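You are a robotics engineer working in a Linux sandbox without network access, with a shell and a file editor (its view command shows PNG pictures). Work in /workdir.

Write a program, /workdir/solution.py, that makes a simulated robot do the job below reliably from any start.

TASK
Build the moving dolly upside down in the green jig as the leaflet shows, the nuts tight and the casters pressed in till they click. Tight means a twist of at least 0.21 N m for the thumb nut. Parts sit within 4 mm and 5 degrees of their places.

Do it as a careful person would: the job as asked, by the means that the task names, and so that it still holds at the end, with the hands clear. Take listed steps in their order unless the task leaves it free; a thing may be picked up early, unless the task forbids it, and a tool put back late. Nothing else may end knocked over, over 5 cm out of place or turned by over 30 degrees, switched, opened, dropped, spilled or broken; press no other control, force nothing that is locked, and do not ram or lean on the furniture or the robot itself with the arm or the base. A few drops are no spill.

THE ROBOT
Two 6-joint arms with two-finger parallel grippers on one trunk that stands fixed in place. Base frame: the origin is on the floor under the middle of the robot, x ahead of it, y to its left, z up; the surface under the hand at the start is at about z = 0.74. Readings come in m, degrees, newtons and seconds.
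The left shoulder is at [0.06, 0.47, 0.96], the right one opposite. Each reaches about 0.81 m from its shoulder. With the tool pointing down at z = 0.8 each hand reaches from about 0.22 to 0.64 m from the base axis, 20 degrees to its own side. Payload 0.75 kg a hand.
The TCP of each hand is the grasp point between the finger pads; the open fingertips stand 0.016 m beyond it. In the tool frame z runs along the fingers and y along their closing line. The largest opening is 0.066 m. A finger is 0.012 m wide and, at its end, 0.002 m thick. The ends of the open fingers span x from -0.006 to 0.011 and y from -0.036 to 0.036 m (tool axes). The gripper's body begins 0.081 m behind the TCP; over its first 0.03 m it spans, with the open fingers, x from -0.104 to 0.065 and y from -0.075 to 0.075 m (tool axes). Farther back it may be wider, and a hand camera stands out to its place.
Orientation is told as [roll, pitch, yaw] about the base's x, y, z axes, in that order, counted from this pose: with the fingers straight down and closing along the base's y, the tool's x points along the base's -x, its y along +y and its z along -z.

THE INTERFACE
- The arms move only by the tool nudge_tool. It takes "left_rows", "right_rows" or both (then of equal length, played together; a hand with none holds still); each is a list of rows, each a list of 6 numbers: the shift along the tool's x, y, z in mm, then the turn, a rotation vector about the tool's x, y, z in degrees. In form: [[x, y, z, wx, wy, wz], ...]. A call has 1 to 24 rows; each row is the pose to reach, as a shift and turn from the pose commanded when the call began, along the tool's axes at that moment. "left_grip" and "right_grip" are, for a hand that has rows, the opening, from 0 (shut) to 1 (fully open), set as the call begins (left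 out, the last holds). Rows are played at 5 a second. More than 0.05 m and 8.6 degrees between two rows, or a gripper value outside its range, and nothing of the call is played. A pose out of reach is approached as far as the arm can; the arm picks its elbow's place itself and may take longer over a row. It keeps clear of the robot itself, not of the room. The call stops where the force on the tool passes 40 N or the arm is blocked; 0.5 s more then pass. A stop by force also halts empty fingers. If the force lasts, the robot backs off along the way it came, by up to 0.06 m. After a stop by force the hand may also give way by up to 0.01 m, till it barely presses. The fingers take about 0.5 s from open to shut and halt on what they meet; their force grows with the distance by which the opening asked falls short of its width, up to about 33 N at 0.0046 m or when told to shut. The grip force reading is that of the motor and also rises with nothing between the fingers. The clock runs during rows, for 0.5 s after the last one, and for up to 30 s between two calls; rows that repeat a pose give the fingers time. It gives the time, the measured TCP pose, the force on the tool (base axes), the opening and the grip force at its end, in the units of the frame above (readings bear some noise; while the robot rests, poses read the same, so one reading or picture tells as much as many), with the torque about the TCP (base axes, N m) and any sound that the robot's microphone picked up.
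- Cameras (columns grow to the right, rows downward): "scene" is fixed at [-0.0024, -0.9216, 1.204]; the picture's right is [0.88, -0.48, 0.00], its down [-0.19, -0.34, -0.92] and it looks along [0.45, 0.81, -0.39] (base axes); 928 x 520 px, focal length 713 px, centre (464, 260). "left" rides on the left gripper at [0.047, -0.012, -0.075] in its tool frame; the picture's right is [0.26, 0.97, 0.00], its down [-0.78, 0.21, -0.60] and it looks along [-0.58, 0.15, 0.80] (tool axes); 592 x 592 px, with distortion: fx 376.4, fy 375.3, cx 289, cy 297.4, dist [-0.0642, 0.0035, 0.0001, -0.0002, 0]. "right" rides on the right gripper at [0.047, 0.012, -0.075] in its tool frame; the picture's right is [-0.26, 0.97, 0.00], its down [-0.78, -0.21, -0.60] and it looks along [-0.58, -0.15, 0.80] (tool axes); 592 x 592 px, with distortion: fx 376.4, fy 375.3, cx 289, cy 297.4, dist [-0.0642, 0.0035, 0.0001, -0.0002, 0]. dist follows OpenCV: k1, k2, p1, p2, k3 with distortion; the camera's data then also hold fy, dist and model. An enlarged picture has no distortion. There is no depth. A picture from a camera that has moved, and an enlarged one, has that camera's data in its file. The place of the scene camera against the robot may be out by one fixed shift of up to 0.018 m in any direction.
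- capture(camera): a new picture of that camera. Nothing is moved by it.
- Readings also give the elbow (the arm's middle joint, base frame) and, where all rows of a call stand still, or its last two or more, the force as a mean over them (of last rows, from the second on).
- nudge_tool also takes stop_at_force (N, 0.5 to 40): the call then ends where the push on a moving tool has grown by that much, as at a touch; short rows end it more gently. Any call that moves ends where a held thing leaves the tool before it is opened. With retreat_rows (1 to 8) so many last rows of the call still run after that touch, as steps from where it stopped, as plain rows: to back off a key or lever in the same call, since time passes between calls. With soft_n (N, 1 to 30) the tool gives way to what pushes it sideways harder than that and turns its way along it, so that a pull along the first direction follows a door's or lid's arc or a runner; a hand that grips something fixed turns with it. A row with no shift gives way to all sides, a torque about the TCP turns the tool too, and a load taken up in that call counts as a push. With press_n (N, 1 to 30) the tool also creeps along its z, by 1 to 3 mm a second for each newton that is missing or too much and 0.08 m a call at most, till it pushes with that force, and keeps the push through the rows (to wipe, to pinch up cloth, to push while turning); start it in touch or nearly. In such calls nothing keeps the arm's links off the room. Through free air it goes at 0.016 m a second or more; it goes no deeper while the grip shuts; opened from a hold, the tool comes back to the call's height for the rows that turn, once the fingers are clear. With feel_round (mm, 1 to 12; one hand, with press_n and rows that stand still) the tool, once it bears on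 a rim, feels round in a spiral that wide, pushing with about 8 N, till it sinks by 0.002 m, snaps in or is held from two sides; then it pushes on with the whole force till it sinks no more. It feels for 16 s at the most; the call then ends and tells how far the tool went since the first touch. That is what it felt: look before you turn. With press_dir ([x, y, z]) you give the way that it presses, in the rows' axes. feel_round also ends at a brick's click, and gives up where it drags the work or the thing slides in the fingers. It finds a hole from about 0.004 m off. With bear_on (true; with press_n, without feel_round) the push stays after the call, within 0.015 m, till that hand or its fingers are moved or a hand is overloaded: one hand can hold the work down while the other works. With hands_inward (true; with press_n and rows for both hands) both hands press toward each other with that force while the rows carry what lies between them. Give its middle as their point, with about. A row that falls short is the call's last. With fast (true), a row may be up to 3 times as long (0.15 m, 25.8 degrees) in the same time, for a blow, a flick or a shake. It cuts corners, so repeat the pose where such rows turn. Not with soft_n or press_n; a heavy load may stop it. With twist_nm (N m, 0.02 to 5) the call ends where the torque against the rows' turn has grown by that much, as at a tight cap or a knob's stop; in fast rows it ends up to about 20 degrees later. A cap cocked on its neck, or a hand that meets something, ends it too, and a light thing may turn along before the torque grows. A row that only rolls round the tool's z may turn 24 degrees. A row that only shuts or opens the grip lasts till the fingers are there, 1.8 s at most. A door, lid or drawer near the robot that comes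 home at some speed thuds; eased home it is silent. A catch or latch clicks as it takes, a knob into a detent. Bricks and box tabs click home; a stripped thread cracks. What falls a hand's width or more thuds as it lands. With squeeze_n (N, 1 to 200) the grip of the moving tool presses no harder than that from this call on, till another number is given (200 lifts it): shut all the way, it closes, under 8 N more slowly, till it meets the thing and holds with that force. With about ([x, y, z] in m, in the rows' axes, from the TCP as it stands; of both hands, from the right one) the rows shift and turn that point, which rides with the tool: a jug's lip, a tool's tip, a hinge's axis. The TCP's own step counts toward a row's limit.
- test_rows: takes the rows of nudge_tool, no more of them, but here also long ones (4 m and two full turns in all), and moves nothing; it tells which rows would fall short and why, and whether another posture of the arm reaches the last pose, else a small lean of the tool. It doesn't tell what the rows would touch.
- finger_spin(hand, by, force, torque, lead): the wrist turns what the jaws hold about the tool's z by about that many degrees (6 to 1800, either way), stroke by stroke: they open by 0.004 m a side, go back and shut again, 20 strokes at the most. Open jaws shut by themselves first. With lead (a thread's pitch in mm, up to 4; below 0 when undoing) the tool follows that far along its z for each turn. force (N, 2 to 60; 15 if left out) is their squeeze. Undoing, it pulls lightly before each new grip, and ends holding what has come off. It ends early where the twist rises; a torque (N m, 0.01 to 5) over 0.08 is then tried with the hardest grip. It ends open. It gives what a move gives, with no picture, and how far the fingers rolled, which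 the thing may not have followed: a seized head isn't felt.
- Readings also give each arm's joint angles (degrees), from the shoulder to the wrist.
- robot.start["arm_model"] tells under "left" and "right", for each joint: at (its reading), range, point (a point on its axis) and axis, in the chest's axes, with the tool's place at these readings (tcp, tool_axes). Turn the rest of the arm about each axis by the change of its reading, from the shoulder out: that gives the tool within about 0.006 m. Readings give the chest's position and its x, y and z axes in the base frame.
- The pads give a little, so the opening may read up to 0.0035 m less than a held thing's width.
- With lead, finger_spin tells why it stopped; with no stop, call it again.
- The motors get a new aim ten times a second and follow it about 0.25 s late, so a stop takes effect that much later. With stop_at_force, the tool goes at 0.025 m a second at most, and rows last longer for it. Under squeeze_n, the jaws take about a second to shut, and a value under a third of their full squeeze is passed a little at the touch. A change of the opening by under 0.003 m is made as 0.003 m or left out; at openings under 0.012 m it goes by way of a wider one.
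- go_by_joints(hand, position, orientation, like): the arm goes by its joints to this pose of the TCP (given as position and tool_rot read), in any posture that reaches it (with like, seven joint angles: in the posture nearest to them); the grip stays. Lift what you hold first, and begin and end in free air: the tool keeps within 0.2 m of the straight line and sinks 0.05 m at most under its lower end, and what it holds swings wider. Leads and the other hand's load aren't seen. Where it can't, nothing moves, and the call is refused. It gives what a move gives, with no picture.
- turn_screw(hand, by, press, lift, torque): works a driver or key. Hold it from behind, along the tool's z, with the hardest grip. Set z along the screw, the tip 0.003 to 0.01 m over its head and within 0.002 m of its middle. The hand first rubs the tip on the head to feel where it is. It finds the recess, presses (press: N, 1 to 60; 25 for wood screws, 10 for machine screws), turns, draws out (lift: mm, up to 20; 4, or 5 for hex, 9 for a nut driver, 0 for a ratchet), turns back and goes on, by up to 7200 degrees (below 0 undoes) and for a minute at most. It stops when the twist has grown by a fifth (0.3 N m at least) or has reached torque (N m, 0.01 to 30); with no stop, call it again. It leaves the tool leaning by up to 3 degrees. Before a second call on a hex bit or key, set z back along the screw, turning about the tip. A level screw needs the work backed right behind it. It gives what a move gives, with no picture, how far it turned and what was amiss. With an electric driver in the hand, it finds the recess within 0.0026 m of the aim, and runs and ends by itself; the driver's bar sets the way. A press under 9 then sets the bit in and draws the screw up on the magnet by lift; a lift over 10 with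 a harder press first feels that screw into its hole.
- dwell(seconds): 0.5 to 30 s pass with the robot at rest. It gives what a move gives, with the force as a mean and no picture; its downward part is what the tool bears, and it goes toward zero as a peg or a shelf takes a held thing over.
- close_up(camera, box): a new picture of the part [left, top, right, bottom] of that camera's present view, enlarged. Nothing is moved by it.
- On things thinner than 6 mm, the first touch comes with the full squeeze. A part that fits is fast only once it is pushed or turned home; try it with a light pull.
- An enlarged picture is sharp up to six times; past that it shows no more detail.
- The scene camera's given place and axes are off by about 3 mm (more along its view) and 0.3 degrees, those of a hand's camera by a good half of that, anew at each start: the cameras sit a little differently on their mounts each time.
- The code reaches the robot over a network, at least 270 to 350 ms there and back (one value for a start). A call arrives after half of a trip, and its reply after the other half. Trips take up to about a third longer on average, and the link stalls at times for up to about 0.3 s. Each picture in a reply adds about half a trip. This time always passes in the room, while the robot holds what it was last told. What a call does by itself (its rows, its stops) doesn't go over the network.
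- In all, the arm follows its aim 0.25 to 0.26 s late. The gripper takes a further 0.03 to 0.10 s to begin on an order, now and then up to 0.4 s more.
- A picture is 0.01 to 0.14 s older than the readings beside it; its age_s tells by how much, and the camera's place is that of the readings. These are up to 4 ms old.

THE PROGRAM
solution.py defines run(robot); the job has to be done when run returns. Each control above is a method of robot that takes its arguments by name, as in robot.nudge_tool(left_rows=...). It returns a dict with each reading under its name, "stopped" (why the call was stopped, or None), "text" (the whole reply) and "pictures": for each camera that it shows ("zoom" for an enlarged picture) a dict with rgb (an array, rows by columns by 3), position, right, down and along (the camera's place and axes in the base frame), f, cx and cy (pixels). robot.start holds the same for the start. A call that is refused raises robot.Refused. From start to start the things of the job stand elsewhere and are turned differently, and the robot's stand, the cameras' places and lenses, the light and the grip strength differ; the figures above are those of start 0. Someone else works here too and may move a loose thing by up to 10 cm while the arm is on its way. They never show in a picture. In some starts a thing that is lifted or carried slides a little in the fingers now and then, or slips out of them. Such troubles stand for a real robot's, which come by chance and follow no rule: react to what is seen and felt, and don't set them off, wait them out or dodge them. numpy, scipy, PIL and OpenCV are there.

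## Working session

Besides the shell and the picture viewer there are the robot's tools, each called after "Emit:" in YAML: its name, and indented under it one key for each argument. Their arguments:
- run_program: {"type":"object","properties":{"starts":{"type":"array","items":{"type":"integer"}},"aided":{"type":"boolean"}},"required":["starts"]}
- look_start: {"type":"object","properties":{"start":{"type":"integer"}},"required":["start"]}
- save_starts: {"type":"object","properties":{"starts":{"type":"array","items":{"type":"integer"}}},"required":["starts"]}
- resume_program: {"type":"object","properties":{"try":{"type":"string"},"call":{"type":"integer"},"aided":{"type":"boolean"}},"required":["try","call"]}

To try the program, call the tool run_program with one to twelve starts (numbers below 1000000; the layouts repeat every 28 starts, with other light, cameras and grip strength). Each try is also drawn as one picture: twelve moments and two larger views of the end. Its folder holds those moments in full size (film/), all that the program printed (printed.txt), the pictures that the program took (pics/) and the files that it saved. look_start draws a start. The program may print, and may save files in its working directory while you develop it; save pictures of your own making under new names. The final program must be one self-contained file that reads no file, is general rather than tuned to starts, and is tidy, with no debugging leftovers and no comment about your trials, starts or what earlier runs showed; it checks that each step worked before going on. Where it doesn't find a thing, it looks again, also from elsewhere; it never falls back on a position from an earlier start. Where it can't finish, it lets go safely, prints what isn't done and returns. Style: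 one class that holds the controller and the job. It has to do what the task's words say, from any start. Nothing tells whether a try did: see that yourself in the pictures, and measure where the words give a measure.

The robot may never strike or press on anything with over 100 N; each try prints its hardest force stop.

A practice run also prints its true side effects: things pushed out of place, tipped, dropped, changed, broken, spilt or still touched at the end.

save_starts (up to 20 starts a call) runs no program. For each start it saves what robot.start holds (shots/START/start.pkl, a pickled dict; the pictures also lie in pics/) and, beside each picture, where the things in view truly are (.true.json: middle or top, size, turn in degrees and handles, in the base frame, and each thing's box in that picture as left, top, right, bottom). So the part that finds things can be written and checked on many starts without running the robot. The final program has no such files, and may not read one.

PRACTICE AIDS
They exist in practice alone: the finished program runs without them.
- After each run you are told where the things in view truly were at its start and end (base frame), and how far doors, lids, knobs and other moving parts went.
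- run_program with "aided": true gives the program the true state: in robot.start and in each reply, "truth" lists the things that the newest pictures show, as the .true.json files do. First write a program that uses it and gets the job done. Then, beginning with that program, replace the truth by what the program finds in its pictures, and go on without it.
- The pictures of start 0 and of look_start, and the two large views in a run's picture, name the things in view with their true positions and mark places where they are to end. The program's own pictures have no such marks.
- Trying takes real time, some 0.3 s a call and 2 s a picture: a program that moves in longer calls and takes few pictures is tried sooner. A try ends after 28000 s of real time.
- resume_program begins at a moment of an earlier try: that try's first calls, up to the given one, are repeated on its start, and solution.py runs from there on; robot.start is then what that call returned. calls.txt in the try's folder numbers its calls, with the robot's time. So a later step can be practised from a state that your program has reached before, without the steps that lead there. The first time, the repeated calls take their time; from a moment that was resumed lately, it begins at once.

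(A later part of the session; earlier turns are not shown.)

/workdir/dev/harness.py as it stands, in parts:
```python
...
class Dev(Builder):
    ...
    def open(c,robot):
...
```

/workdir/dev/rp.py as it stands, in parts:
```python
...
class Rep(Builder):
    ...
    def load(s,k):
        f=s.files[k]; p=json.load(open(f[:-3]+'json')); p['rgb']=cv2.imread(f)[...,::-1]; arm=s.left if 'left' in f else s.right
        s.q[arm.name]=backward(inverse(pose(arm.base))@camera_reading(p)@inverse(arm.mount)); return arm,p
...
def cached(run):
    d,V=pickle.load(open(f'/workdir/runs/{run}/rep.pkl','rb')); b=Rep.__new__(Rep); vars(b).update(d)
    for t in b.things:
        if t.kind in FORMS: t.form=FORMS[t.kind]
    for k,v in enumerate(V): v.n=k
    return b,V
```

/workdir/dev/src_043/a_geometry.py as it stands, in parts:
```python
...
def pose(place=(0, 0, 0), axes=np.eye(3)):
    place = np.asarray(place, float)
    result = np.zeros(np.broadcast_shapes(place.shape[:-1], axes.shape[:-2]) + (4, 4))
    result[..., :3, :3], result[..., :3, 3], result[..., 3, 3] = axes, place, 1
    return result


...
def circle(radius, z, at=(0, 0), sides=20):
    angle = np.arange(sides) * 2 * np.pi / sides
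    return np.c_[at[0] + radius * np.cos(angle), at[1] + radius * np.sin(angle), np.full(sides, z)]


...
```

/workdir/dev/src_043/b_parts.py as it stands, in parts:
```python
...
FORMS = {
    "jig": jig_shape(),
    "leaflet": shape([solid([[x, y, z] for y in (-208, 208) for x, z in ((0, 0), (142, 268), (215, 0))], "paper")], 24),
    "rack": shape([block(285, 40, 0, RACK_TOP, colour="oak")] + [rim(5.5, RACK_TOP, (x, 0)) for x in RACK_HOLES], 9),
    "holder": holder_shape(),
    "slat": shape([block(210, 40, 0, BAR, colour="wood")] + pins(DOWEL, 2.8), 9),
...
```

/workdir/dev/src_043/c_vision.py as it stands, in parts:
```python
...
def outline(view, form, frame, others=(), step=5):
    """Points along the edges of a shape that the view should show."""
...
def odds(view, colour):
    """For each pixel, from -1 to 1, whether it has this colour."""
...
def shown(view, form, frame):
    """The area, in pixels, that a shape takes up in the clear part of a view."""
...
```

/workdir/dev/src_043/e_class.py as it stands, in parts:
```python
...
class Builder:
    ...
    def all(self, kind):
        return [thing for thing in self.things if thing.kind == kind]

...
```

```bash
cd /workdir; sed -n 112,420p dev/src/d_arm.py; sleep 20; cat /tmp/r79.txt
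```

```text
# ---------------------------------------------------------------- room

GAPS = (0, 1, 2, 4, 6, 9, 14, 20)


def relief(things):
    """The height of the things over each square millimetre of the table, widened by each gap."""
    height = np.zeros(CELLS, np.float32)
    for thing in things:
        for body in thing.form.bodies:
            corners = carry(thing.frame, body.corners)[:, :2] - CORNER
            low = np.clip(np.floor(corners.min(0)), 0, CELLS).astype(int)
            high = np.clip(np.ceil(corners.max(0)) + 1, 0, CELLS).astype(int)
            x, y = np.arange(low[0], high[0])[:, None] + CORNER[0], np.arange(low[1], high[1]) + CORNER[1]
            top = np.full((len(x), len(y)), np.inf, np.float32)
            bottom = -top
            for a, b, c, d in body.planes @ inverse(thing.frame):
                level = -(a * x + b * y + d - 0.2) / (c if abs(c) > 1e-4 else 1e-4)
                top, bottom = (np.minimum(top, level), bottom) if c > -1e-4 else (top, np.maximum(bottom, level))
            patch = height[low[0]:high[0], low[1]:high[1]]
            patch[:] = np.maximum(patch, np.where(top >= bottom, top, 0))
    layers = [height.astype(np.float16)]
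    for widen in np.diff(GAPS):
        height = cv2.dilate(height, cv2.getStructuringElement(cv2.MORPH_ELLIPSE, (2 * widen + 1,) * 2))
        layers.append(height.astype(np.float16))
    return np.stack(layers, -1)


def clearance(room, points):
    """About how far each point is from the relief, up to the widest gap; below zero inside it."""
    cell = np.clip(np.rint(points[..., :2] - CORNER), 0, np.array(CELLS) - 1).astype(int)
    over = points[..., 2:].astype(np.float32) - room[cell[..., 0], cell[..., 1]]
    gaps = np.float32(np.r_[0, GAPS[:-1]])
    distance = np.minimum(np.hypot(gaps, np.maximum(over, 0)).min(-1), GAPS[-1])
    return np.where(over[..., 0] < 0, over[..., 0], distance)


def hand_shape():
    """Points on the shut gripper, the way each moves as it opens, and the extra room each needs."""
    points, ways = [], []
    for side in (-1, 1):
        blade = finger_blade(side, 0).edges
        fine, coarse = wire(blade, 4), wire(blade, 11)
        points += [fine[fine[:, 2] > -4], coarse[coarse[:, 2] <= -4], wire(finger_root(side, 0).edges, 24)]
        ways += [np.tile(side * Y / 2, (sum(map(len, points[-3:])), 1))]
    for body in (block(64, 152, -112, -81), block(26, 44, -96, -63, (58, 0)), block(84, 66, -165, -108, (-72, 0)),
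                 block(56, 56, -235, -112)):
        points.append(np.r_[wire(body.edges, 26), skin(body, 34)[0]])
        ways.append(0 * points[-1])
    points = np.vstack(points)
    return points, np.vstack(ways), np.clip(-points[:, 2] / 20, 0, 4)


HAND_POINTS, HAND_WAYS, HAND_SPARE = hand_shape()


def hand_gap(room, tools, openings):
    """The least clearance of the gripper at each of some poses."""
    openings, gaps = np.broadcast_to(openings, len(tools)), [[]]
    for first in range(0, len(tools), 400):
        points = HAND_POINTS + HAND_WAYS * openings[first:first + 400, None, None]
        gaps.append((clearance(room, carry(tools[first:first + 400], points)) - HAND_SPARE).min(1))
    return np.concatenate(gaps)


def resting_height(room, form, frame):
    """The level on which a shape would rest if it were lowered, or None if it would not lie steady."""
    points = carry(frame, np.r_[form.points, form.hull])
    cell = np.clip(np.rint(points[:, :2] - CORNER), 0, np.array(CELLS) - 1).astype(int)
    under, around = room[cell[:, 0], cell[:, 1], 0], room[cell[:, 0], cell[:, 1], 5]
    level = float(around.max())
    local = (points - points.mean(0)) @ frame[:3, :3] if form.long else points - points.mean(0)
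    borne = local[under > level - 0.7, :2] / np.abs(local[:, :2]).max(0)
    steady = all((borne * sign > 0.45).all(1).any() for sign in ([1, 1], [1, -1], [-1, 1], [-1, -1]))
    return level if steady and (form.long or under.min() > level - 0.7) else None


def rests_of(kind):
    """The poses in which a kind can lie at the table's origin."""
    yaws = about(Z, rad(np.arange(0, 360, 15)))
    if kind == "caster":
        return np.concatenate([pose(lift * Z - yaws @ rest @ AXLE, yaws @ rest) for rest, lift in CASTER_RESTS])
    if kind == "nut":
        return np.r_[pose(NUT * Z, yaws), pose(13.85 * Z, yaws @ about(X, np.pi / 2))]
    return pose(-FORMS[kind].corners[:, 2].min() * Z, about(Z, rad([0, 90, 0, 90, 30, 60, 120, 150])))


# ---------------------------------------------------------------- grips

TIP = np.array([3.0, 0, 16])
DOWN = np.diag([-1.0, 1, -1])


def grip_set(rows):
    """Grips from rows of (fingertips' middle, tool axes, width, cost, purpose) in a thing's own frame.

    A grip's purpose is to "fit" the thing, only to "turn" it over, or only to "shift" it as it lies.
    """
    tips, axes, widths, costs, purposes = (np.array(column) for column in zip(*rows))
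    return SimpleNamespace(poses=pose(tips, axes) @ pose(-TIP), widths=1.0 * widths, costs=costs, purposes=purposes)


def leaning(lean, roll=0):
    return about(X, rad(roll)) @ about(Y, rad(lean)) @ DOWN


def bar_grips(widths, top, offsets, pinned=True):
    """Across a bar of these widths at the fingertips' three heights, by its faces where it has toppled, or by a pin."""
    rows = [([x, 0, z], leaning(lean, roll), width,
             (x / 25) ** 2 + (lean / 45) ** 2 + (roll / 7) ** 2 + (z - 7) ** 2 / 12 + 2 * (lean < -35), "fit")
            for x in offsets for z, width in zip((7, 11, 14), widths) for lean in range(-50, 51, 10)
            for roll in (-12, -6, 0, 6, 12) if z + width / 2 * np.sin(rad(abs(roll))) < top - 4]
    rows += [([x, widths[0] / 2 - 12, top / 2], about(X, -np.pi / 2) @ leaning(lean), top,
              (x / 25) ** 2 + (lean / 45) ** 2, "turn")
             for x in (-40, 0, 40) for lean in range(-45, 46, 15)]
    rows += [([PITCH_X, 0, top + 10] + 4 * axes[:, 2], axes, 7.5, 14, "turn")
             for lean in (-45, -30, 30, 45) for axes in about(Z, rad(np.arange(0, 360, 30))) @ leaning(lean) if pinned]
    return grip_set(rows)


def rim_tip(lean, depth):
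    """Where the fingertips are when they reach some depth past the middle of a disc."""
    return [-2 * np.cos(rad(lean)), 0, 0] + leaning(lean)[:, 2] * depth


def washer_grips():
    """By the rim: past it on a peg, or with the very tips where it lies flat."""
    rows = [(rim_tip(lean, 3), leaning(lean), 26, (lean / 25) ** 2, "fit") for lean in range(-50, 51, 5)]
    for lean in range(-30, 31, 10):
        along = leaning(lean)[:, 0]
        rows.append((4.8 * np.sign(along[2]) * along, leaning(lean), 26, 6 + (lean / 12) ** 2, "fit"))
    return grip_set(rows)


def nut_grips():
    """By the rim, from above or, to turn it over, from below."""
    rows = [(about(Z, rad(yaw)) @ rim_tip(lean, depth), about(Z, rad(yaw)) @ leaning(lean, roll), FLATS,
             (lean / 25) ** 2 + (roll / 7) ** 2 + (yaw / 9) ** 2 + (3 - depth) / 2, "fit")
            for lean in (-55, -48, -40, -30, -20, -10, 0, 10, 20, 30, 40, 48, 55)
            for depth in (3, 0) for yaw in (0, -12, 12) for roll in (0, -12, 12)]
    flipped = np.array([1, -1, -1])
    return grip_set(rows + [(rim_tip(lean, 0) * flipped, leaning(lean) * flipped[:, None], FLATS, 1, "turn")
                            for lean in (-70, -60, -50, -40, -30, 0, 30, 40, 50, 60, 70)])


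def caster_grips():
    """By the faces of the fork, by its edges, by the stem, or by the tread of the wheel."""
    rows = []
    for flip, flare in ((1, 0.36), (-1, 0.21)):
        flipped = np.array([flip, flip, 1])
        rows += [([4, 0, 17], leaning(lean) * flipped, 27, (lean / 30) ** 2 + 2 * (lean == 0) + (flip < 0),
                  "fit" if abs(lean) < 35 else "turn") for lean in range(-60, 61, 10)]
        for side in (-1, 1):
            lying = np.array([Z, side * X, side * Y]).T
            for lean in (-45, -30, -15, 0, 15, 30, 38, 45, 52):
                axes = leaning(lean)
                past_corner = [15.8, 0, 8.8] + 14 * axes[:, 2] + (4.8 + 14 * flare) * axes[:, 0]
                tip = [1.3, 0, 0] + lying @ (past_corner if lean > 10 else [6 - lean / 12, 0, -2])
                rows.append((tip, about(Y, rad(5.2)) @ lying @ axes * flipped, 35, (lean / 60) ** 2, "turn"))
            for lean, along in ((-40, 9), (-18, 9.5), (3 if flip < 0 else -5, 11)):
                for axes in (lying @ leaning(lean, roll) for roll in (-46, -33, -18, 0, 18, 33, 46)):
                    rows.append((4 * unit(axes[:, 2] * [1, 1, 0]) - along * Z, axes * flipped, 9.2, 2, "turn"))
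            rows += [(AXLE - 4 * side * Y, about(Y, rad(22 + yaw)) @ lying @ leaning(lean) * flipped, 50,
                      2 + (lean / 50) ** 2, "shift")
                     for yaw in (-44, -22, 0, 22, 44) for lean in (-45, -30, 0, 30, 45)
                     if yaw + lean > -40 and (yaw < 40 or lean > -10)]
    return grip_set(rows)


GRIPS = {"slat": bar_grips((40, 40, 40), BAR, (-80, -60, -40, -20, 0, 20, 40, 60, 80)),
         "rail": bar_grips((56, 56, 52), BAR, (-50, -30, -15, 0, 15, 30, 50)),
         "board": bar_grips((50, 50), BOARD, (-50, -30, -15, 0, 15, 30, 50), pinned=False),
         "washer": washer_grips(), "nut": nut_grips(), "caster": caster_grips()}
SYMMETRY = {kind: pose(np.zeros(3), about(Z, np.arange(count) * 2 * np.pi / count))
            for kind, count in (("slat", 2), ("rail", 2), ("board", 2), ("washer", 24), ("nut", 10), ("caster", 1))}
SPINS = SYMMETRY["washer"]
SLIDES = pose(np.outer([-7, 7, -14, 14], X))


def slips(form):
    """Ways in which a shape may have swung or slid between the pads, in the tool frame."""
    pad, angles = TIP - 4 * Z, np.array([6] if form.long else [8, 16, 30, 45, 60])
    return np.r_[pose(pad, about(Y, rad(np.r_[angles, -angles]))) @ pose(-pad), pose([7 * X, -7 * X, 6 * Z, -6 * Z])]


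def efforts(arm, room, frames, poses, widths, axial=False, lenient=False):
    """For each frame of a thing and each grip, how awkward it is for an arm; infinite if impossible.

    The hand must also be able to rise from there and, if axial, to draw back along its fingers.
    """
    tools = frames[:, None] @ poses
    slant = np.degrees(np.arccos(np.clip(-tools[..., 2, 2], -1, 1)))
    wrist = spot(tools, (-HAND - 60) * Z) - arm.shoulder - arm.errors[:3]
    likely = (slant < 68 + 10 * lenient) & (np.abs(tools[..., 2, 1]) < 0.75 + 0.1 * lenient)
    likely &= (wrist[..., 0] > 150) | (wrist[..., 2] > 0) | lenient
    cost, limit = np.where(likely, np.maximum(slant - 50, 0) / 5, np.inf), 14 + 16 * lenient
    exits = [] if lenient else [shifted(tools, 45 * Z)] + [tools @ pose(-70 * Z)] * axial
    for weight, there in zip((1, 0.2, 0.2), [tools] + exits):
        if (cost < limit).any():
            cost[cost < limit] += weight * strain(joints_for(arm, there[cost < limit]))
    likely = cost < limit
    gaps = hand_gap(room, tools[likely], np.broadcast_to(np.minimum(widths + 7, WIDE), cost.shape)[likely])
    cost[likely] += np.where(gaps > 0.5 - 2.5 * lenient, np.maximum(5 - gaps, 0) ** 2 / 3, np.inf)
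    return np.where(likely, cost, np.inf)


# ---------------------------------------------------------------- finding guides by touch

def feet_of(kind):
    """The points with which a kind meets its guides."""
    return np.outer([-1, 1], 100 * X) if FORMS[kind].long else FORMS[kind].corners[:, 2].min() * Z[None]


def guesses_at_guides(kind, dice):
    """A weighted cloud of guesses (x, y, yaw) at where some guides truly are, from where they were seen."""
    ends, lengthwise = feet_of(kind)[:, 0], kind in ("rail", "slat")
    spread = (1.6, 0.8, 0.3) if lengthwise else (1.1, 1.1, 0.3) if kind in ("board", "caster") else (0.8, 0.8, 0)
    cloud = dice.standard_normal((600, 3)) * np.exp(0.35 * dice.standard_normal((600, 1))) * spread
    cloud = np.clip(np.r_[cloud, -cloud], -4.5, 4.5) * [1, 1, rad(1) * ends.any()]
    return SimpleNamespace(ends=ends, lengthwise=lengthwise, cloud=cloud, weights=np.ones(len(cloud)))


def foot_places(guides, shifts):
    return shifts[..., None, :2] + shifts[..., None, 2:] * np.outer(guides.ends, [0, 1])


def entry_chances(guides, places):
    """For each guess and each foot set down this far from its seen place, the chance that it goes in."""
    miss = places[..., None, :, :] - foot_places(guides, guides.cloud)
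    if guides.lengthwise:
        miss[..., 0] = np.maximum(miss[..., 0] * np.sign(guides.ends), 0)
    return 0.5 + 0.5 * np.tanh((1.4 - norm(miss, axis=-1)) / 0.5)


def best_aim(guides):
    """The shift that most likely gets all feet in."""
    shifts = np.r_[np.zeros((1, 3)), guides.cloud[:400] * [0.9, 0.9, 0.6]]
    return shifts[(entry_chances(guides, foot_places(guides, shifts)).prod(-1) @ guides.weights).argmax()]


def learn_from_miss(guides, feet):
    """Weighs the guesses anew after the feet stayed out; of two, a much lower one has probably gone in."""
    chances, high, low = entry_chances(guides, feet[:, :2]), feet[:, 2].argmax(), feet[:, 2].argmin()
    if feet[high, 2] > feet[low, 2] + 2:
        guides.weights *= (1.1 - chances[:, high]) * (0.3 + chances[:, low])
    else:
        guides.weights *= (1.15 - chances.prod(1)) * (2 - chances).prod(1)
    guides.weights /= guides.weights.max()


# ---------------------------------------------------------------- the controller and the job

leaflet <222.6 21.3 0.5 | -1.7 -1.0 -11.4> 0.36
board <24.7 217.6 -0.1 | -0.0 -0.0 7.2> 0.75
board <33.3 309.9 -0.4 | 0.4 0.0 -2.0> 0.70
rack <5.6 -320.8 -0.3 | -0.5 -0.1 0.0> 0.72
rail <14.4 -236.5 -0.6 | -0.1 -0.1 0.4> 0.68
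rail <-24.6 426.3 -0.0 | 0.5 0.0 1.2> 0.68
slat <211.6 -27.9 -0.5 | -0.9 -0.1 88.4> 0.49
holder <5.4 -416.1 -0.2 | -0.2 -0.0 0.0> 0.54
caster <217.8 -264.6 15.7 | 92.9 0.6 -124.6> 0.72
caster <248.7 -342.4 15.2 | 92.9 -0.3 -41.2> 0.69
caster <-138.4 -200.2 14.5 | 92.2 0.3 6.6> 0.65
caster <85.6 -190.2 12.1 | 4.8 52.4 13.7> 0.63
nut <138.4 -467.2 7.0 | 0.4 -0.1 -4.1> 0.78
nut <-159.4 -393.7 6.5 | 0.1 -0.1 -6.0> 0.74
nut <118.9 -379.1 7.0 | -0.1 -0.2 12.8> 0.73
nut <168.7 -173.6 7.0 | 0.1 -0.0 12.7> 0.72
washer <95.9 -415.6 16.5 | 0.3 0.3 -0.0> 0.79
washer <-84.6 -416.3 15.8 | 0.2 0.4 -0.0> 0.79
washer <35.6 -416.0 16.3 | -0.1 0.2 -0.0> 0.79
washer <-24.5 -416.0 16.3 | -0.2 0.4 0.0> 0.78
30 70
```

```bash
cd /workdir; grep -n "leaflet" dev/src/b_parts.py; grep -n "def overlay" -A22 dev/harness.py; grep -n "def sheet" -A10 dev/harness.py; cat dev/t17.py; grep -h "leaflet <" runs/0[34]*/printed.txt | head -60; ls runs/*/rep.pkl | wc -l; du -sh runs; df -h /workdir | tail -1
```

```text
71:    "leaflet": shape([solid([[x, y, z] for y in (-208, 208) for x, z in ((0, 0), (142, 268), (215, 0))], "paper")], 24),
68:def overlay(v,items,scale=1,crop=None,blind=True):
69-    im=v.rgb.copy()
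70-    if blind: im[v.blind]=im[v.blind]//2+np.uint8([0,0,60])
71-    x0=y0=0
72-    if crop is not None:
73-        x0,y0,w=[int(c) for c in crop]; im=cv2.warpAffine(im,np.float32([[1,0,-x0],[0,1,-y0]]),(w,w))
74-    im=cv2.resize(im,None,fx=scale,fy=scale,interpolation=cv2.INTER_CUBIC if scale>=1 else cv2.INTER_AREA)
75-    for k,(form,frame) in enumerate(items):
76-        for p in outline(v,form,frame,step=max(1.5,4/scale)).pixels:
77-            cv2.circle(im,tuple(int(x) for x in((p-[x0,y0]+.5)*scale-.5)*16),10,(255,0,255) if k%2==0 else (0,255,255),-1,cv2.LINE_AA,4)
78-    if hasattr(v,'n'): cv2.putText(im,str(v.n),(3,14),0,.45,(255,255,0))
79-    return im
80-def sheet(ims,cols,out='/workdir/m.png'):
81-    h=max(i.shape[0] for i in ims); w=max(i.shape[1] for i in ims); S=np.zeros((h*((len(ims)+cols-1)//cols),w*min(cols,len(ims)),3),np.uint8)
82-    for k,i in enumerate(ims): S[k//cols*h:k//cols*h+i.shape[0],k%cols*w:k%cols*w+i.shape[1]]=i if i.ndim==3 else i[...,None]
83-    cv2.imwrite(out,S[...,::-1])
84-def sharp(form,frame,v,others=(),sig=1.0):
85-    o=outline(v,form,frame,others,2.5); off,w=nearby_edges(v,o,4)
86-    return np.array([(w*np.exp(-off**2/2/sig**2)).max(1,initial=0).sum(),len(off)])
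87-def tune(make,par,views,frames,keys,spread,steps=(1,.5,.25),others=None,priors=None):
88-    par=dict(par); others=others or [()]*len(views); priors=priors or list(frames)
89-    for st in steps:
90-        form=make(**par); frames=[fit(form,T,[v],spread,o,prior=P,reaches=(5,3),slack=0).frame for v,T,o,P in zip(views,frames,others,priors)]
80:def sheet(ims,cols,out='/workdir/m.png'):
81-    h=max(i.shape[0] for i in ims); w=max(i.shape[1] for i in ims); S=np.zeros((h*((len(ims)+cols-1)//cols),w*min(cols,len(ims)),3),np.uint8)
82-    for k,i in enumerate(ims): S[k//cols*h:k//cols*h+i.shape[0],k%cols*w:k%cols*w+i.shape[1]]=i if i.ndim==3 else i[...,None]
83-    cv2.imwrite(out,S[...,::-1])
84-def sharp(form,frame,v,others=(),sig=1.0):
85-    o=outline(v,form,frame,others,2.5); off,w=nearby_edges(v,o,4)
86-    return np.array([(w*np.exp(-off**2/2/sig**2)).max(1,initial=0).sum(),len(off)])
87-def tune(make,par,views,frames,keys,spread,steps=(1,.5,.25),others=None,priors=None):
88-    par=dict(par); others=others or [()]*len(views); priors=priors or list(frames)
89-    for st in steps:
90-        form=make(**par); frames=[fit(form,T,[v],spread,o,prior=P,reaches=(5,3),slack=0).frame for v,T,o,P in zip(views,frames,others,priors)]
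"""offline stock-taking against the truth"""
import sys; sys.path.insert(0,'/workdir/dev')
from t5 import *
import rp
class Off(Dry):
    near=Builder.near; refit=Builder.refit
    def note(s,*w): s.out.append(w)
NAMES={'middle slat':'slat','carpeted rail':'rail','long board':'board','washer':'washer','thumb nut':'nut','caster':'caster'}
for run in sys.argv[1:]:
    t0=time.process_time(); n=int(run.split('start')[1])
    if os.path.exists(f'runs/{run}/arms.pkl'):
        V=views(run,30); V=V[:17]+V[17:21]+V[25:30] if len(V)==30 else V
        b=Off.at(131.4); b.out=[]; b.things=[t for t in b.things if t.kind in('jig','neighbour','pedestal')]
        def mv(arm,view): view.backdrop=silhouette(view,[carry(t.frame,t.form.corners) for t in b.all('leaflet')],0)
        b.mount_view=mv
    else:
        b=rp.Rep(run); b.out=[]; b.note=lambda *w:b.out.append(w); V=b.first_views()
    b.take_stock(V)
    T=truth(n); bad=[]
    for t in T:
        k=NAMES.get(t.name)
        if k:
            d=min([norm(middle_of(x)[:2]-t.p[:2]) for x in b.all(k)],default=999)
            if d>(20 if k=='caster' else 5): bad.append('%s@%.0f,%.0f off %.0f'%(k,*t.p[:2],d))
    print(run,*['%s '%k[:4]+','.join('%.0f'%(100*t.score) for t in b.all(k)) for k in COUNTS],'cpu %.0f'%(time.process_time()-t0),'BAD' if bad else '',*bad,flush=True)
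3
19G	runs
/dev/vda        252G   21G   62G  25% /
```

```bash
cd /workdir; cat > /tmp/a.py <<'E'
import sys; sys.path.insert(0,'/workdir/dev')
from rp import *
b,V=cached('045_start79')
form=FORMS['leaflet']
for v in V: v.backdrop=False
vs=sorted(V, key=lambda view: -shown(view, form, pose([240, 0, 0])))[:8]
L=b.all('leaflet')[0]
ims=[]
for v in vs:
    im=v.rgb[...,::-1].copy()
    for p in outline(v,form,L.frame,step=3).pixels: cv2.circle(im,tuple(np.int32(p)),1,(255,0,255),-1)
    cv2.putText(im,str(v.n),(10,30),0,1,(0,255,255),2)
    ims.append(cv2.resize(im,(400,400)))
for v in vs: ims.append(cv2.resize(np.uint8(127+120*odds(v,'paper')),(400,400))[...,None].repeat(3,2))
cv2.imwrite('m.png',np.vstack([np.hstack(ims[i:i+4]) for i in range(0,len(ims),4)]))
E
python3 /tmp/a.py
```

```text
(no output)
```

View /workdir/m.png

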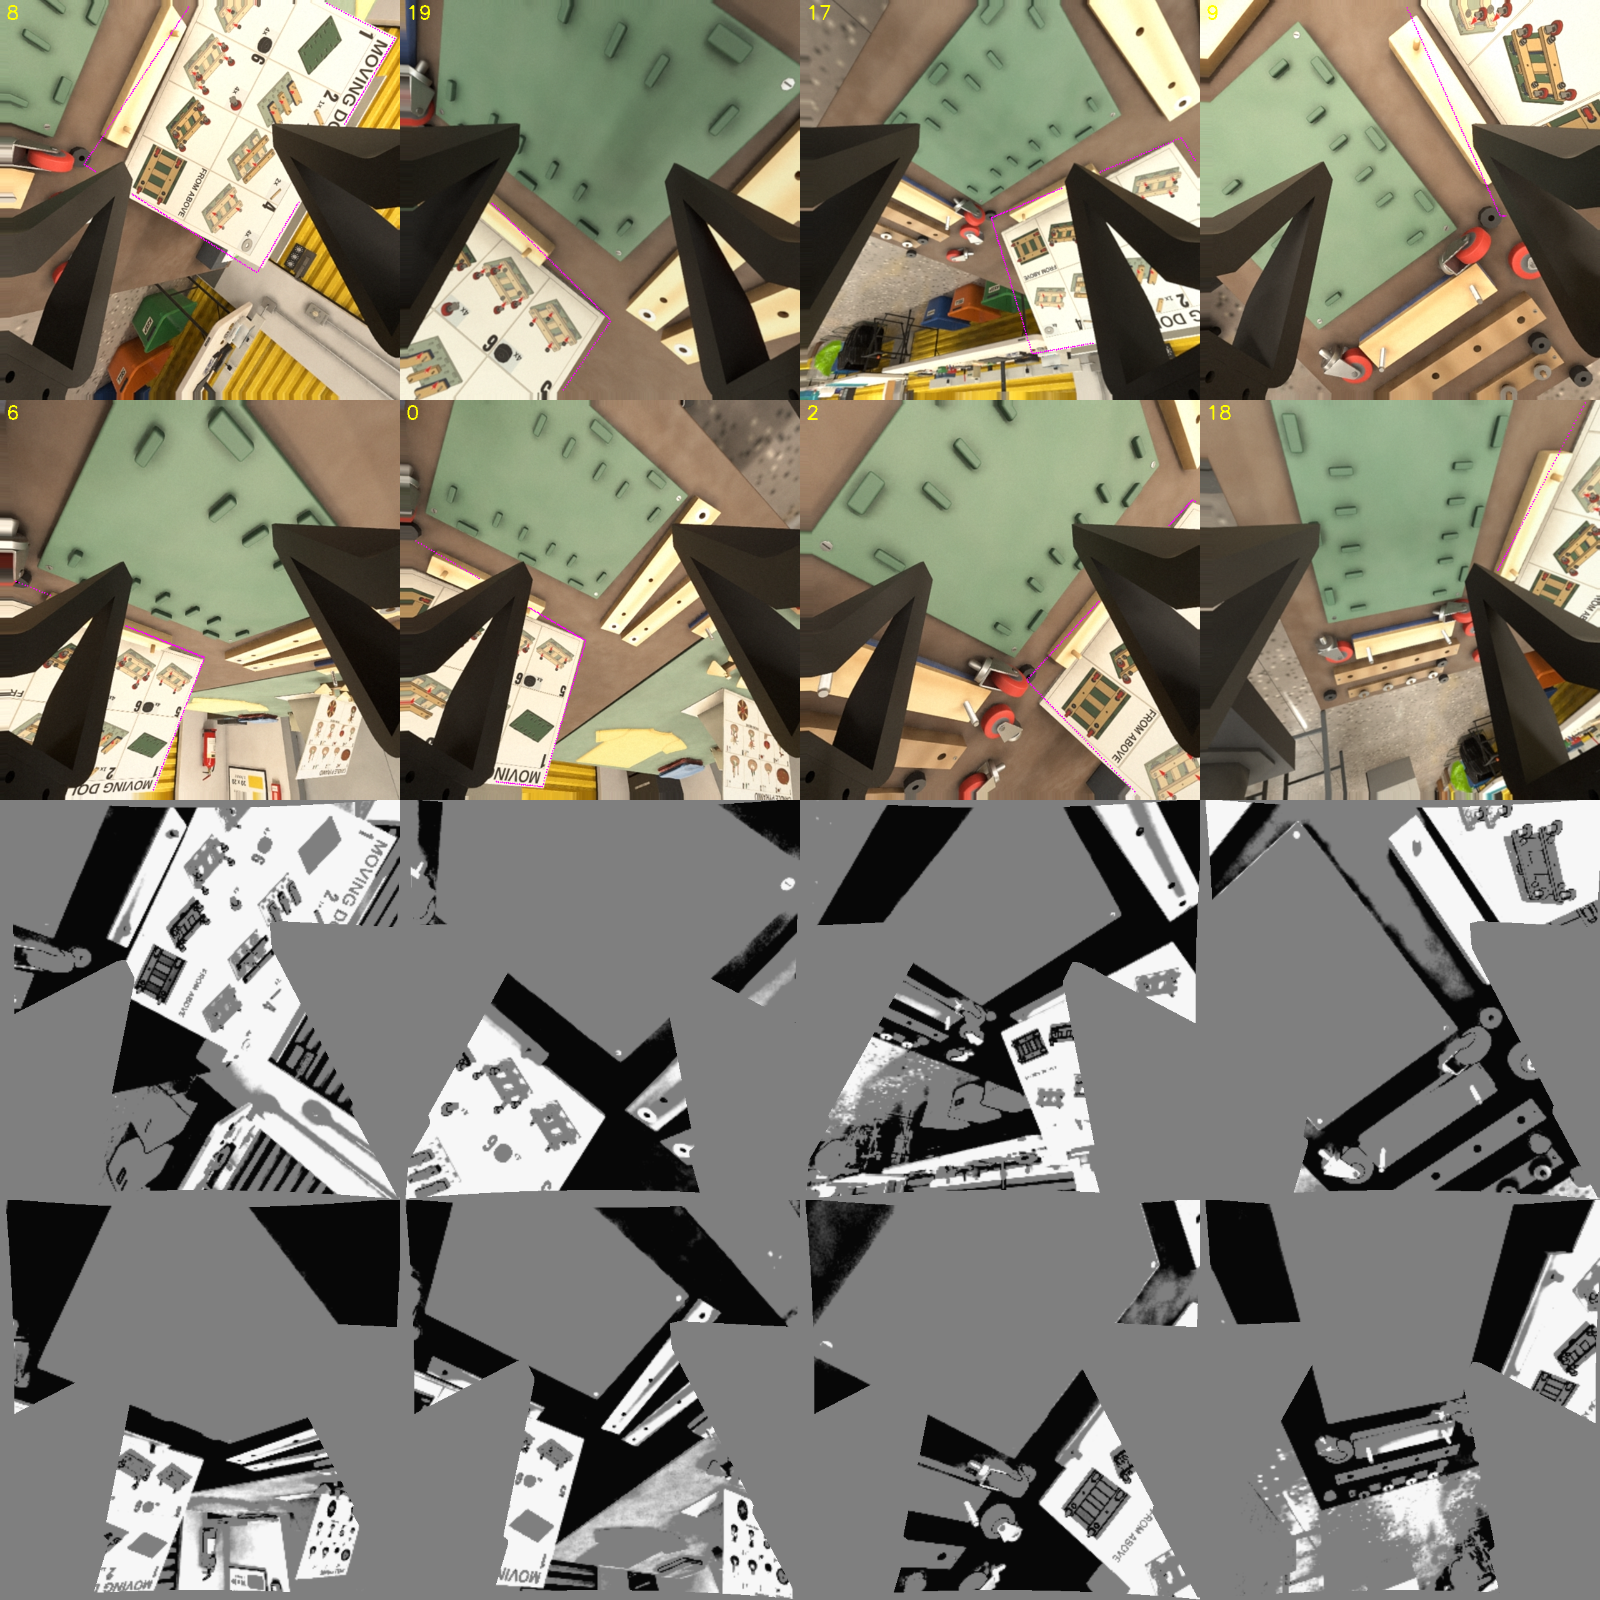

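View /workdir/runs/045_start71/film.png

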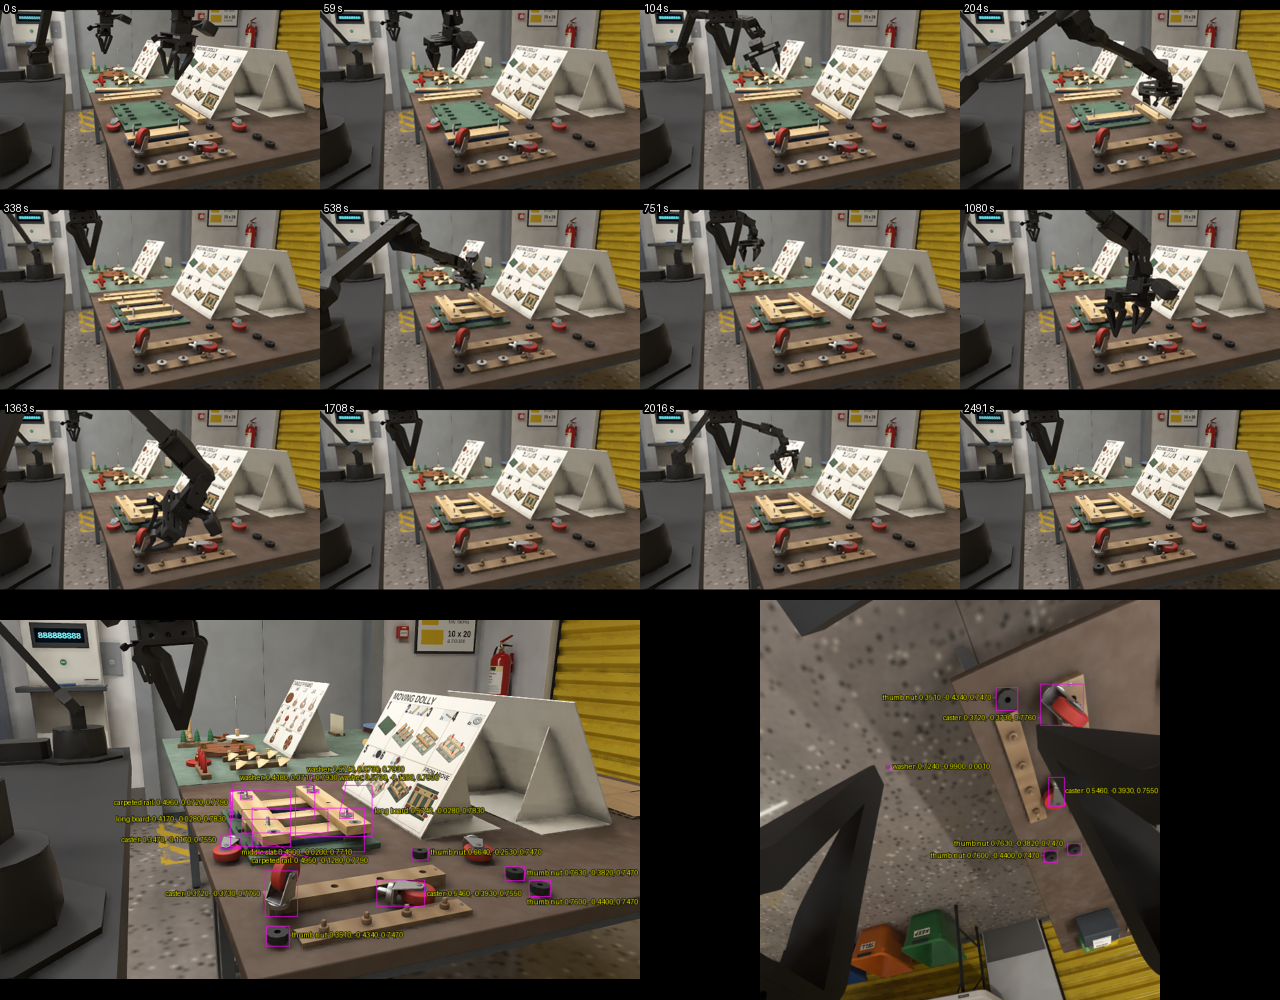

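```bash
cd /workdir; (python3 dev/rp.py 045_start71 > /tmp/r71.txt 2>&1 &) ; ls runs/045_start71/pics/*.png | sed 's/.*\///; s/.png//' | sort -n | tr '\n' ' ' | fold -w 200; echo; python3 - <<'E'
import json,glob,os,numpy as np
fs=sorted(glob.glob('/workdir/runs/045_start71/pics/*.json'),key=lambda f:int(os.path.basename(f).split('_')[0]))
caps=[l.split() for l in open('/workdir/runs/045_start71/calls.txt') if 'capture' in l]
fs=[f for f in fs if not os.path.basename(f).startswith('000')]
print(len(fs),len(caps))
for k,(f,c) in enumerate(zip(fs,caps)):
    if k>=95 and k<215:
        p=json.load(open(f)); print(k,c[0],c[1],os.path.basename(f)[:-5],(np.array(p['position'])*1000-[495,-28,740]).round().astype(int).tolist(),end=' | ' if k%3 else '\n')
E
```

```text
000_left 000_right 000_scene 006_right 009_right 012_right 014_right 018_right 021_right 023_right 027_right 030_right 032_right 035_right 037_right 040_right 042_right 045_right 047_right 050_right 0
54_left 056_left 059_left 061_left 065_left 068_left 070_left 073_left 075_left 078_left 080_left 082_left 085_left 089_right 096_right 098_right 103_right 105_right 108_right 111_right 117_right 121_
right 126_right 130_right 136_right 139_right 143_right 147_right 150_right 152_right 155_right 160_left 166_left 170_left 174_left 178_left 181_left 183_left 186_left 188_left 190_left 195_right 197_
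right 201_left 207_left 209_left 215_left 218_right 225_right 227_right 231_right 233_right 236_right 240_left 242_left 245_right 247_right 251_left 257_left 259_left 264_left 266_left 269_left 271_le
ft 273_left 276_right 278_right 281_right 287_right 290_right 294_right 296_right 300_right 302_right 308_right 310_right 315_right 317_right 320_right 322_right 328_right 331_right 338_right 340_righ
t 342_right 345_right 347_right 349_right 352_right 354_right 357_right 360_right 363_right 365_right 368_right 370_right 372_right 374_right 376_right 378_right 380_right 382_right 385_left 387_left 
389_left 391_left 394_left 397_right 399_right 401_right 405_right 408_right 410_right 414_right 416_right 419_right 421_right 423_right 425_right 427_right 430_right 432_right 434_right 436_right 439
_left 441_left 443_left 445_left 447_left 451_right 453_right 455_right 457_right 460_right 462_right 464_right 466_right 468_right 473_right 479_right 481_right 485_right 487_right 490_right 492_righ
t 494_right 496_right 498_right 500_right 502_right 504_right 507_right 510_left 512_left 514_left 516_left 518_left 521_right 524_right 526_right 530_right 532_right 534_right 537_right 539_right 541
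_right 544_right 546_right 548_right 550_right 552_right 554_right 556_right 558_right 561_left 563_left 565_left 567_left 569_left 572_right 575_right 577_right 579_right 581_right 583_right 587_righ
t 589_right 591_right 595_right 597_right 599_right 601_right 603_right 605_right 607_right 609_right 612_left 614_left 616_left 618_left 621_left 624_right 626_right 628_right 631_right 634_right 636
_right 640_right 642_right 644_right 646_right 648_right 650_right 652_right 654_right 656_right 658_right 660_right 663_left 665_left 667_left 669_left 671_left 675_right 677_right 679_right 682_righ
t 685_right 687_right 690_right 692_right 694_right 699_right 701_right 703_right 705_right 707_right 709_right 711_right 713_right 716_left 718_left 720_left 722_left 724_left 727_right 729_right 731
_right 735_right 738_right 740_right 743_right 746_right 748_right 750_right 752_right 754_right 756_right 758_right 760_right 762_right 764_right 767_left 769_left 772_left 774_left 776_left 779_righ
t 781_right 783_right 785_right 787_right 789_right 792_right 794_right 796_right 801_right 803_right 805_right 807_right 809_right 811_right 813_right 815_right 818_left 820_left 822_left 824_left 82
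6_left 829_right 831_right 833_right 836_right 838_right 841_right 843_right 845_right 847_right 849_right 851_right 853_right 855_right 857_right 859_right 861_right 863_right 866_left 868_left 870_l
eft 872_left 874_left 878_right 881_right 883_right 886_right 888_right 890_right 893_right 895_right 897_right 
337 337
95 281 576.9 320_right [-135, 41, 142] | 96 283 587.8 322_right [9, -411, 135]
97 289 597.2 328_right [11, -410, 130] | 98 291 601.3 331_right [11, -411, 172] | 99 298 614.9 338_right [13, -435, 222]
100 300 619.6 340_right [35, -460, 219] | 101 302 623.5 342_right [56, -368, 214] | 102 304 639.3 345_right [74, -415, 203]
103 306 644.3 347_right [62, -443, 187] | 104 308 648.1 349_right [104, -368, 187] | 105 311 664.9 352_right [61, -410, 278]
106 313 669.8 354_right [4, -437, 270] | 107 315 673.7 357_right [58, -355, 271] | 108 318 696.7 360_right [114, -244, 198]
109 321 704.0 363_right [95, -301, 178] | 110 323 707.2 365_right [138, -224, 194] | 111 325 711.4 368_right [55, -5, 266]
112 327 714.5 370_right [-129, -114, 276] | 113 329 717.6 372_right [-108, -346, 278] | 114 331 720.1 374_right [36, -371, 275]
115 333 723.2 376_right [166, -401, 277] | 116 335 725.6 378_right [243, -403, 259] | 117 337 728.4 380_right [170, -271, 270]
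118 339 730.9 382_right [61, -216, 277] | 119 342 739.6 385_left [-134, 101, 282] | 120 344 742.4 387_left [-82, 250, 282]
121 346 745.5 389_left [95, 255, 282] | 122 348 748.3 391_left [108, 435, 279] | 123 350 751.6 394_left [-89, 429, 280]
124 353 775.4 397_right [-147, -439, 191] | 125 355 779.3 399_right [-114, -430, 181] | 126 357 782.6 401_right [-130, -361, 182]
127 360 816.2 405_right [193, -354, 178] | 128 363 824.0 408_right [150, -371, 194] | 129 365 826.9 410_right [177, -303, 201]
130 368 857.8 414_right [188, -376, 177] | 131 370 860.5 416_right [155, -375, 175] | 132 373 869.3 419_right [200, -388, 180]
133 375 893.6 421_right [72, -22, 211] | 134 377 896.8 423_right [-122, -112, 226] | 135 379 899.7 425_right [-110, -330, 228]
136 381 902.4 427_right [37, -379, 226] | 137 383 904.9 430_right [169, -381, 227] | 138 385 908.6 432_right [256, -434, 204]
139 387 911.7 434_right [166, -241, 221] | 140 389 914.2 436_right [56, -222, 225] | 141 392 922.6 439_left [-129, 90, 232]
142 394 925.3 441_left [-92, 244, 231] | 143 396 928.2 443_left [96, 260, 233] | 144 398 930.9 445_left [107, 434, 230]
145 400 933.9 447_left [-68, 424, 233] | 146 403 964.4 451_right [-8, -429, 190] | 147 405 969.4 453_right [34, -445, 190]
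148 407 973.7 455_right [73, -375, 185] | 149 409 1008.0 457_right [66, -426, 199] | 150 411 1011.8 460_right [56, -423, 198]
151 413 1015.7 462_right [97, -368, 186] | 152 415 1046.8 464_right [-99, -454, 189] | 153 417 1051.6 466_right [-74, -447, 182]
154 419 1055.1 468_right [-72, -366, 177] | 155 423 1087.7 473_right [-83, -450, 119] | 156 429 1097.0 479_right [-83, -451, 121]
157 431 1101.3 481_right [10, -116, 164] | 158 435 1107.3 485_right [9, -119, 137] | 159 437 1109.3 487_right [9, -119, 130]
160 440 1113.0 490_right [9, -119, 154] | 161 442 1118.4 492_right [63, -16, 270] | 162 444 1121.3 494_right [-121, -104, 275]
163 446 1124.5 496_right [-108, -335, 276] | 164 448 1127.0 498_right [43, -373, 274] | 165 450 1129.5 500_right [158, -411, 274]
166 452 1132.0 502_right [217, -348, 250] | 167 454 1134.8 504_right [132, -232, 263] | 168 456 1137.1 507_right [52, -228, 275]
169 459 1145.6 510_left [-126, 111, 281] | 170 461 1148.2 512_left [-92, 253, 280] | 171 463 1151.5 514_left [93, 286, 280]
172 465 1154.2 516_left [103, 439, 281] | 173 467 1157.1 518_left [-91, 432, 282] | 174 470 1182.7 521_right [194, -426, 181]
175 473 1191.3 524_right [166, -430, 176] | 176 475 1193.9 526_right [198, -414, 192] | 177 478 1222.4 530_right [189, -362, 176]
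178 480 1226.9 532_right [131, -362, 146] | 179 482 1231.9 534_right [194, -323, 194] | 180 485 1259.0 537_right [-99, -425, 196]
181 487 1263.5 539_right [-57, -438, 179] | 182 489 1267.5 541_right [-83, -368, 184] | 183 491 1293.3 544_right [81, -18, 221]
184 493 1296.5 546_right [-130, -102, 226] | 185 495 1299.6 548_right [-111, -334, 225] | 186 497 1302.3 550_right [45, -373, 226]
187 499 1305.0 552_right [183, -399, 231] | 188 501 1307.5 554_right [230, -389, 228] | 189 503 1310.2 556_right [179, -227, 225]
190 505 1312.8 558_right [56, -224, 227] | 191 508 1321.3 561_left [-139, 100, 232] | 192 510 1324.1 563_left [-91, 245, 230]
193 512 1327.4 565_left [101, 253, 233] | 194 514 1330.1 567_left [105, 428, 229] | 195 516 1332.8 569_left [-63, 416, 230]
196 519 1358.6 572_right [-140, -449, 188] | 197 521 1362.9 575_right [-126, -442, 180] | 198 523 1366.5 577_right [-123, -352, 182]
199 525 1397.6 579_right [-67, -443, 185] | 200 527 1401.9 581_right [2, -432, 184] | 201 529 1406.2 583_right [-44, -388, 189]
202 532 1444.5 587_right [121, -230, 190] | 203 534 1450.4 589_right [86, -264, 167] | 204 536 1454.1 591_right [124, -223, 187]
205 540 1480.1 595_right [60, -14, 268] | 206 542 1483.2 597_right [-126, -101, 278] | 207 544 1486.0 599_right [-115, -328, 278]
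208 546 1488.8 601_right [34, -384, 275] | 209 548 1491.3 603_right [169, -395, 276] | 210 550 1494.2 605_right [234, -386, 260]
211 552 1496.7 607_right [161, -264, 271] | 212 554 1499.2 609_right [72, -212, 277] | 213 557 1508.2 612_left [-130, 107, 282]
214 559 1510.7 614_left [-94, 240, 281] | 
```

```bash
cd /workdir; sed -n 280,300p runs/045_start71/calls.txt | tr '\n' ';'; python3 - <<'E'
import cv2,numpy as np
ims=[cv2.imread(f'/workdir/runs/045_start71/pics/{n}_right.png') for n in (322,328,331,338,340,342)]
ims=[cv2.resize(i,(520,520)) for i in ims]
cv2.imwrite('/workdir/m.png',np.vstack([np.hstack(ims[:3]),np.hstack(ims[3:])]))
E
sleep 30; cat /tmp/r71.txt
```

```text
280 576.6 s nudge_tool;281 576.9 s capture;282 587.5 s nudge_tool;283 587.8 s capture;284 590.0 s nudge_tool;285 591.6 s nudge_tool;286 593.2 s nudge_tool;287 594.6 s nudge_tool;288 597.0 s nudge_tool;289 597.2 s capture;290 601.0 s nudge_tool;291 601.3 s capture;292 603.8 s nudge_tool;293 604.8 s go_by_joints;294 606.0 s nudge_tool;295 607.4 s nudge_tool;296 610.1 s nudge_tool;297 614.5 s nudge_tool;298 614.9 s capture;299 619.3 s nudge_tool;300 619.6 s capture;
```

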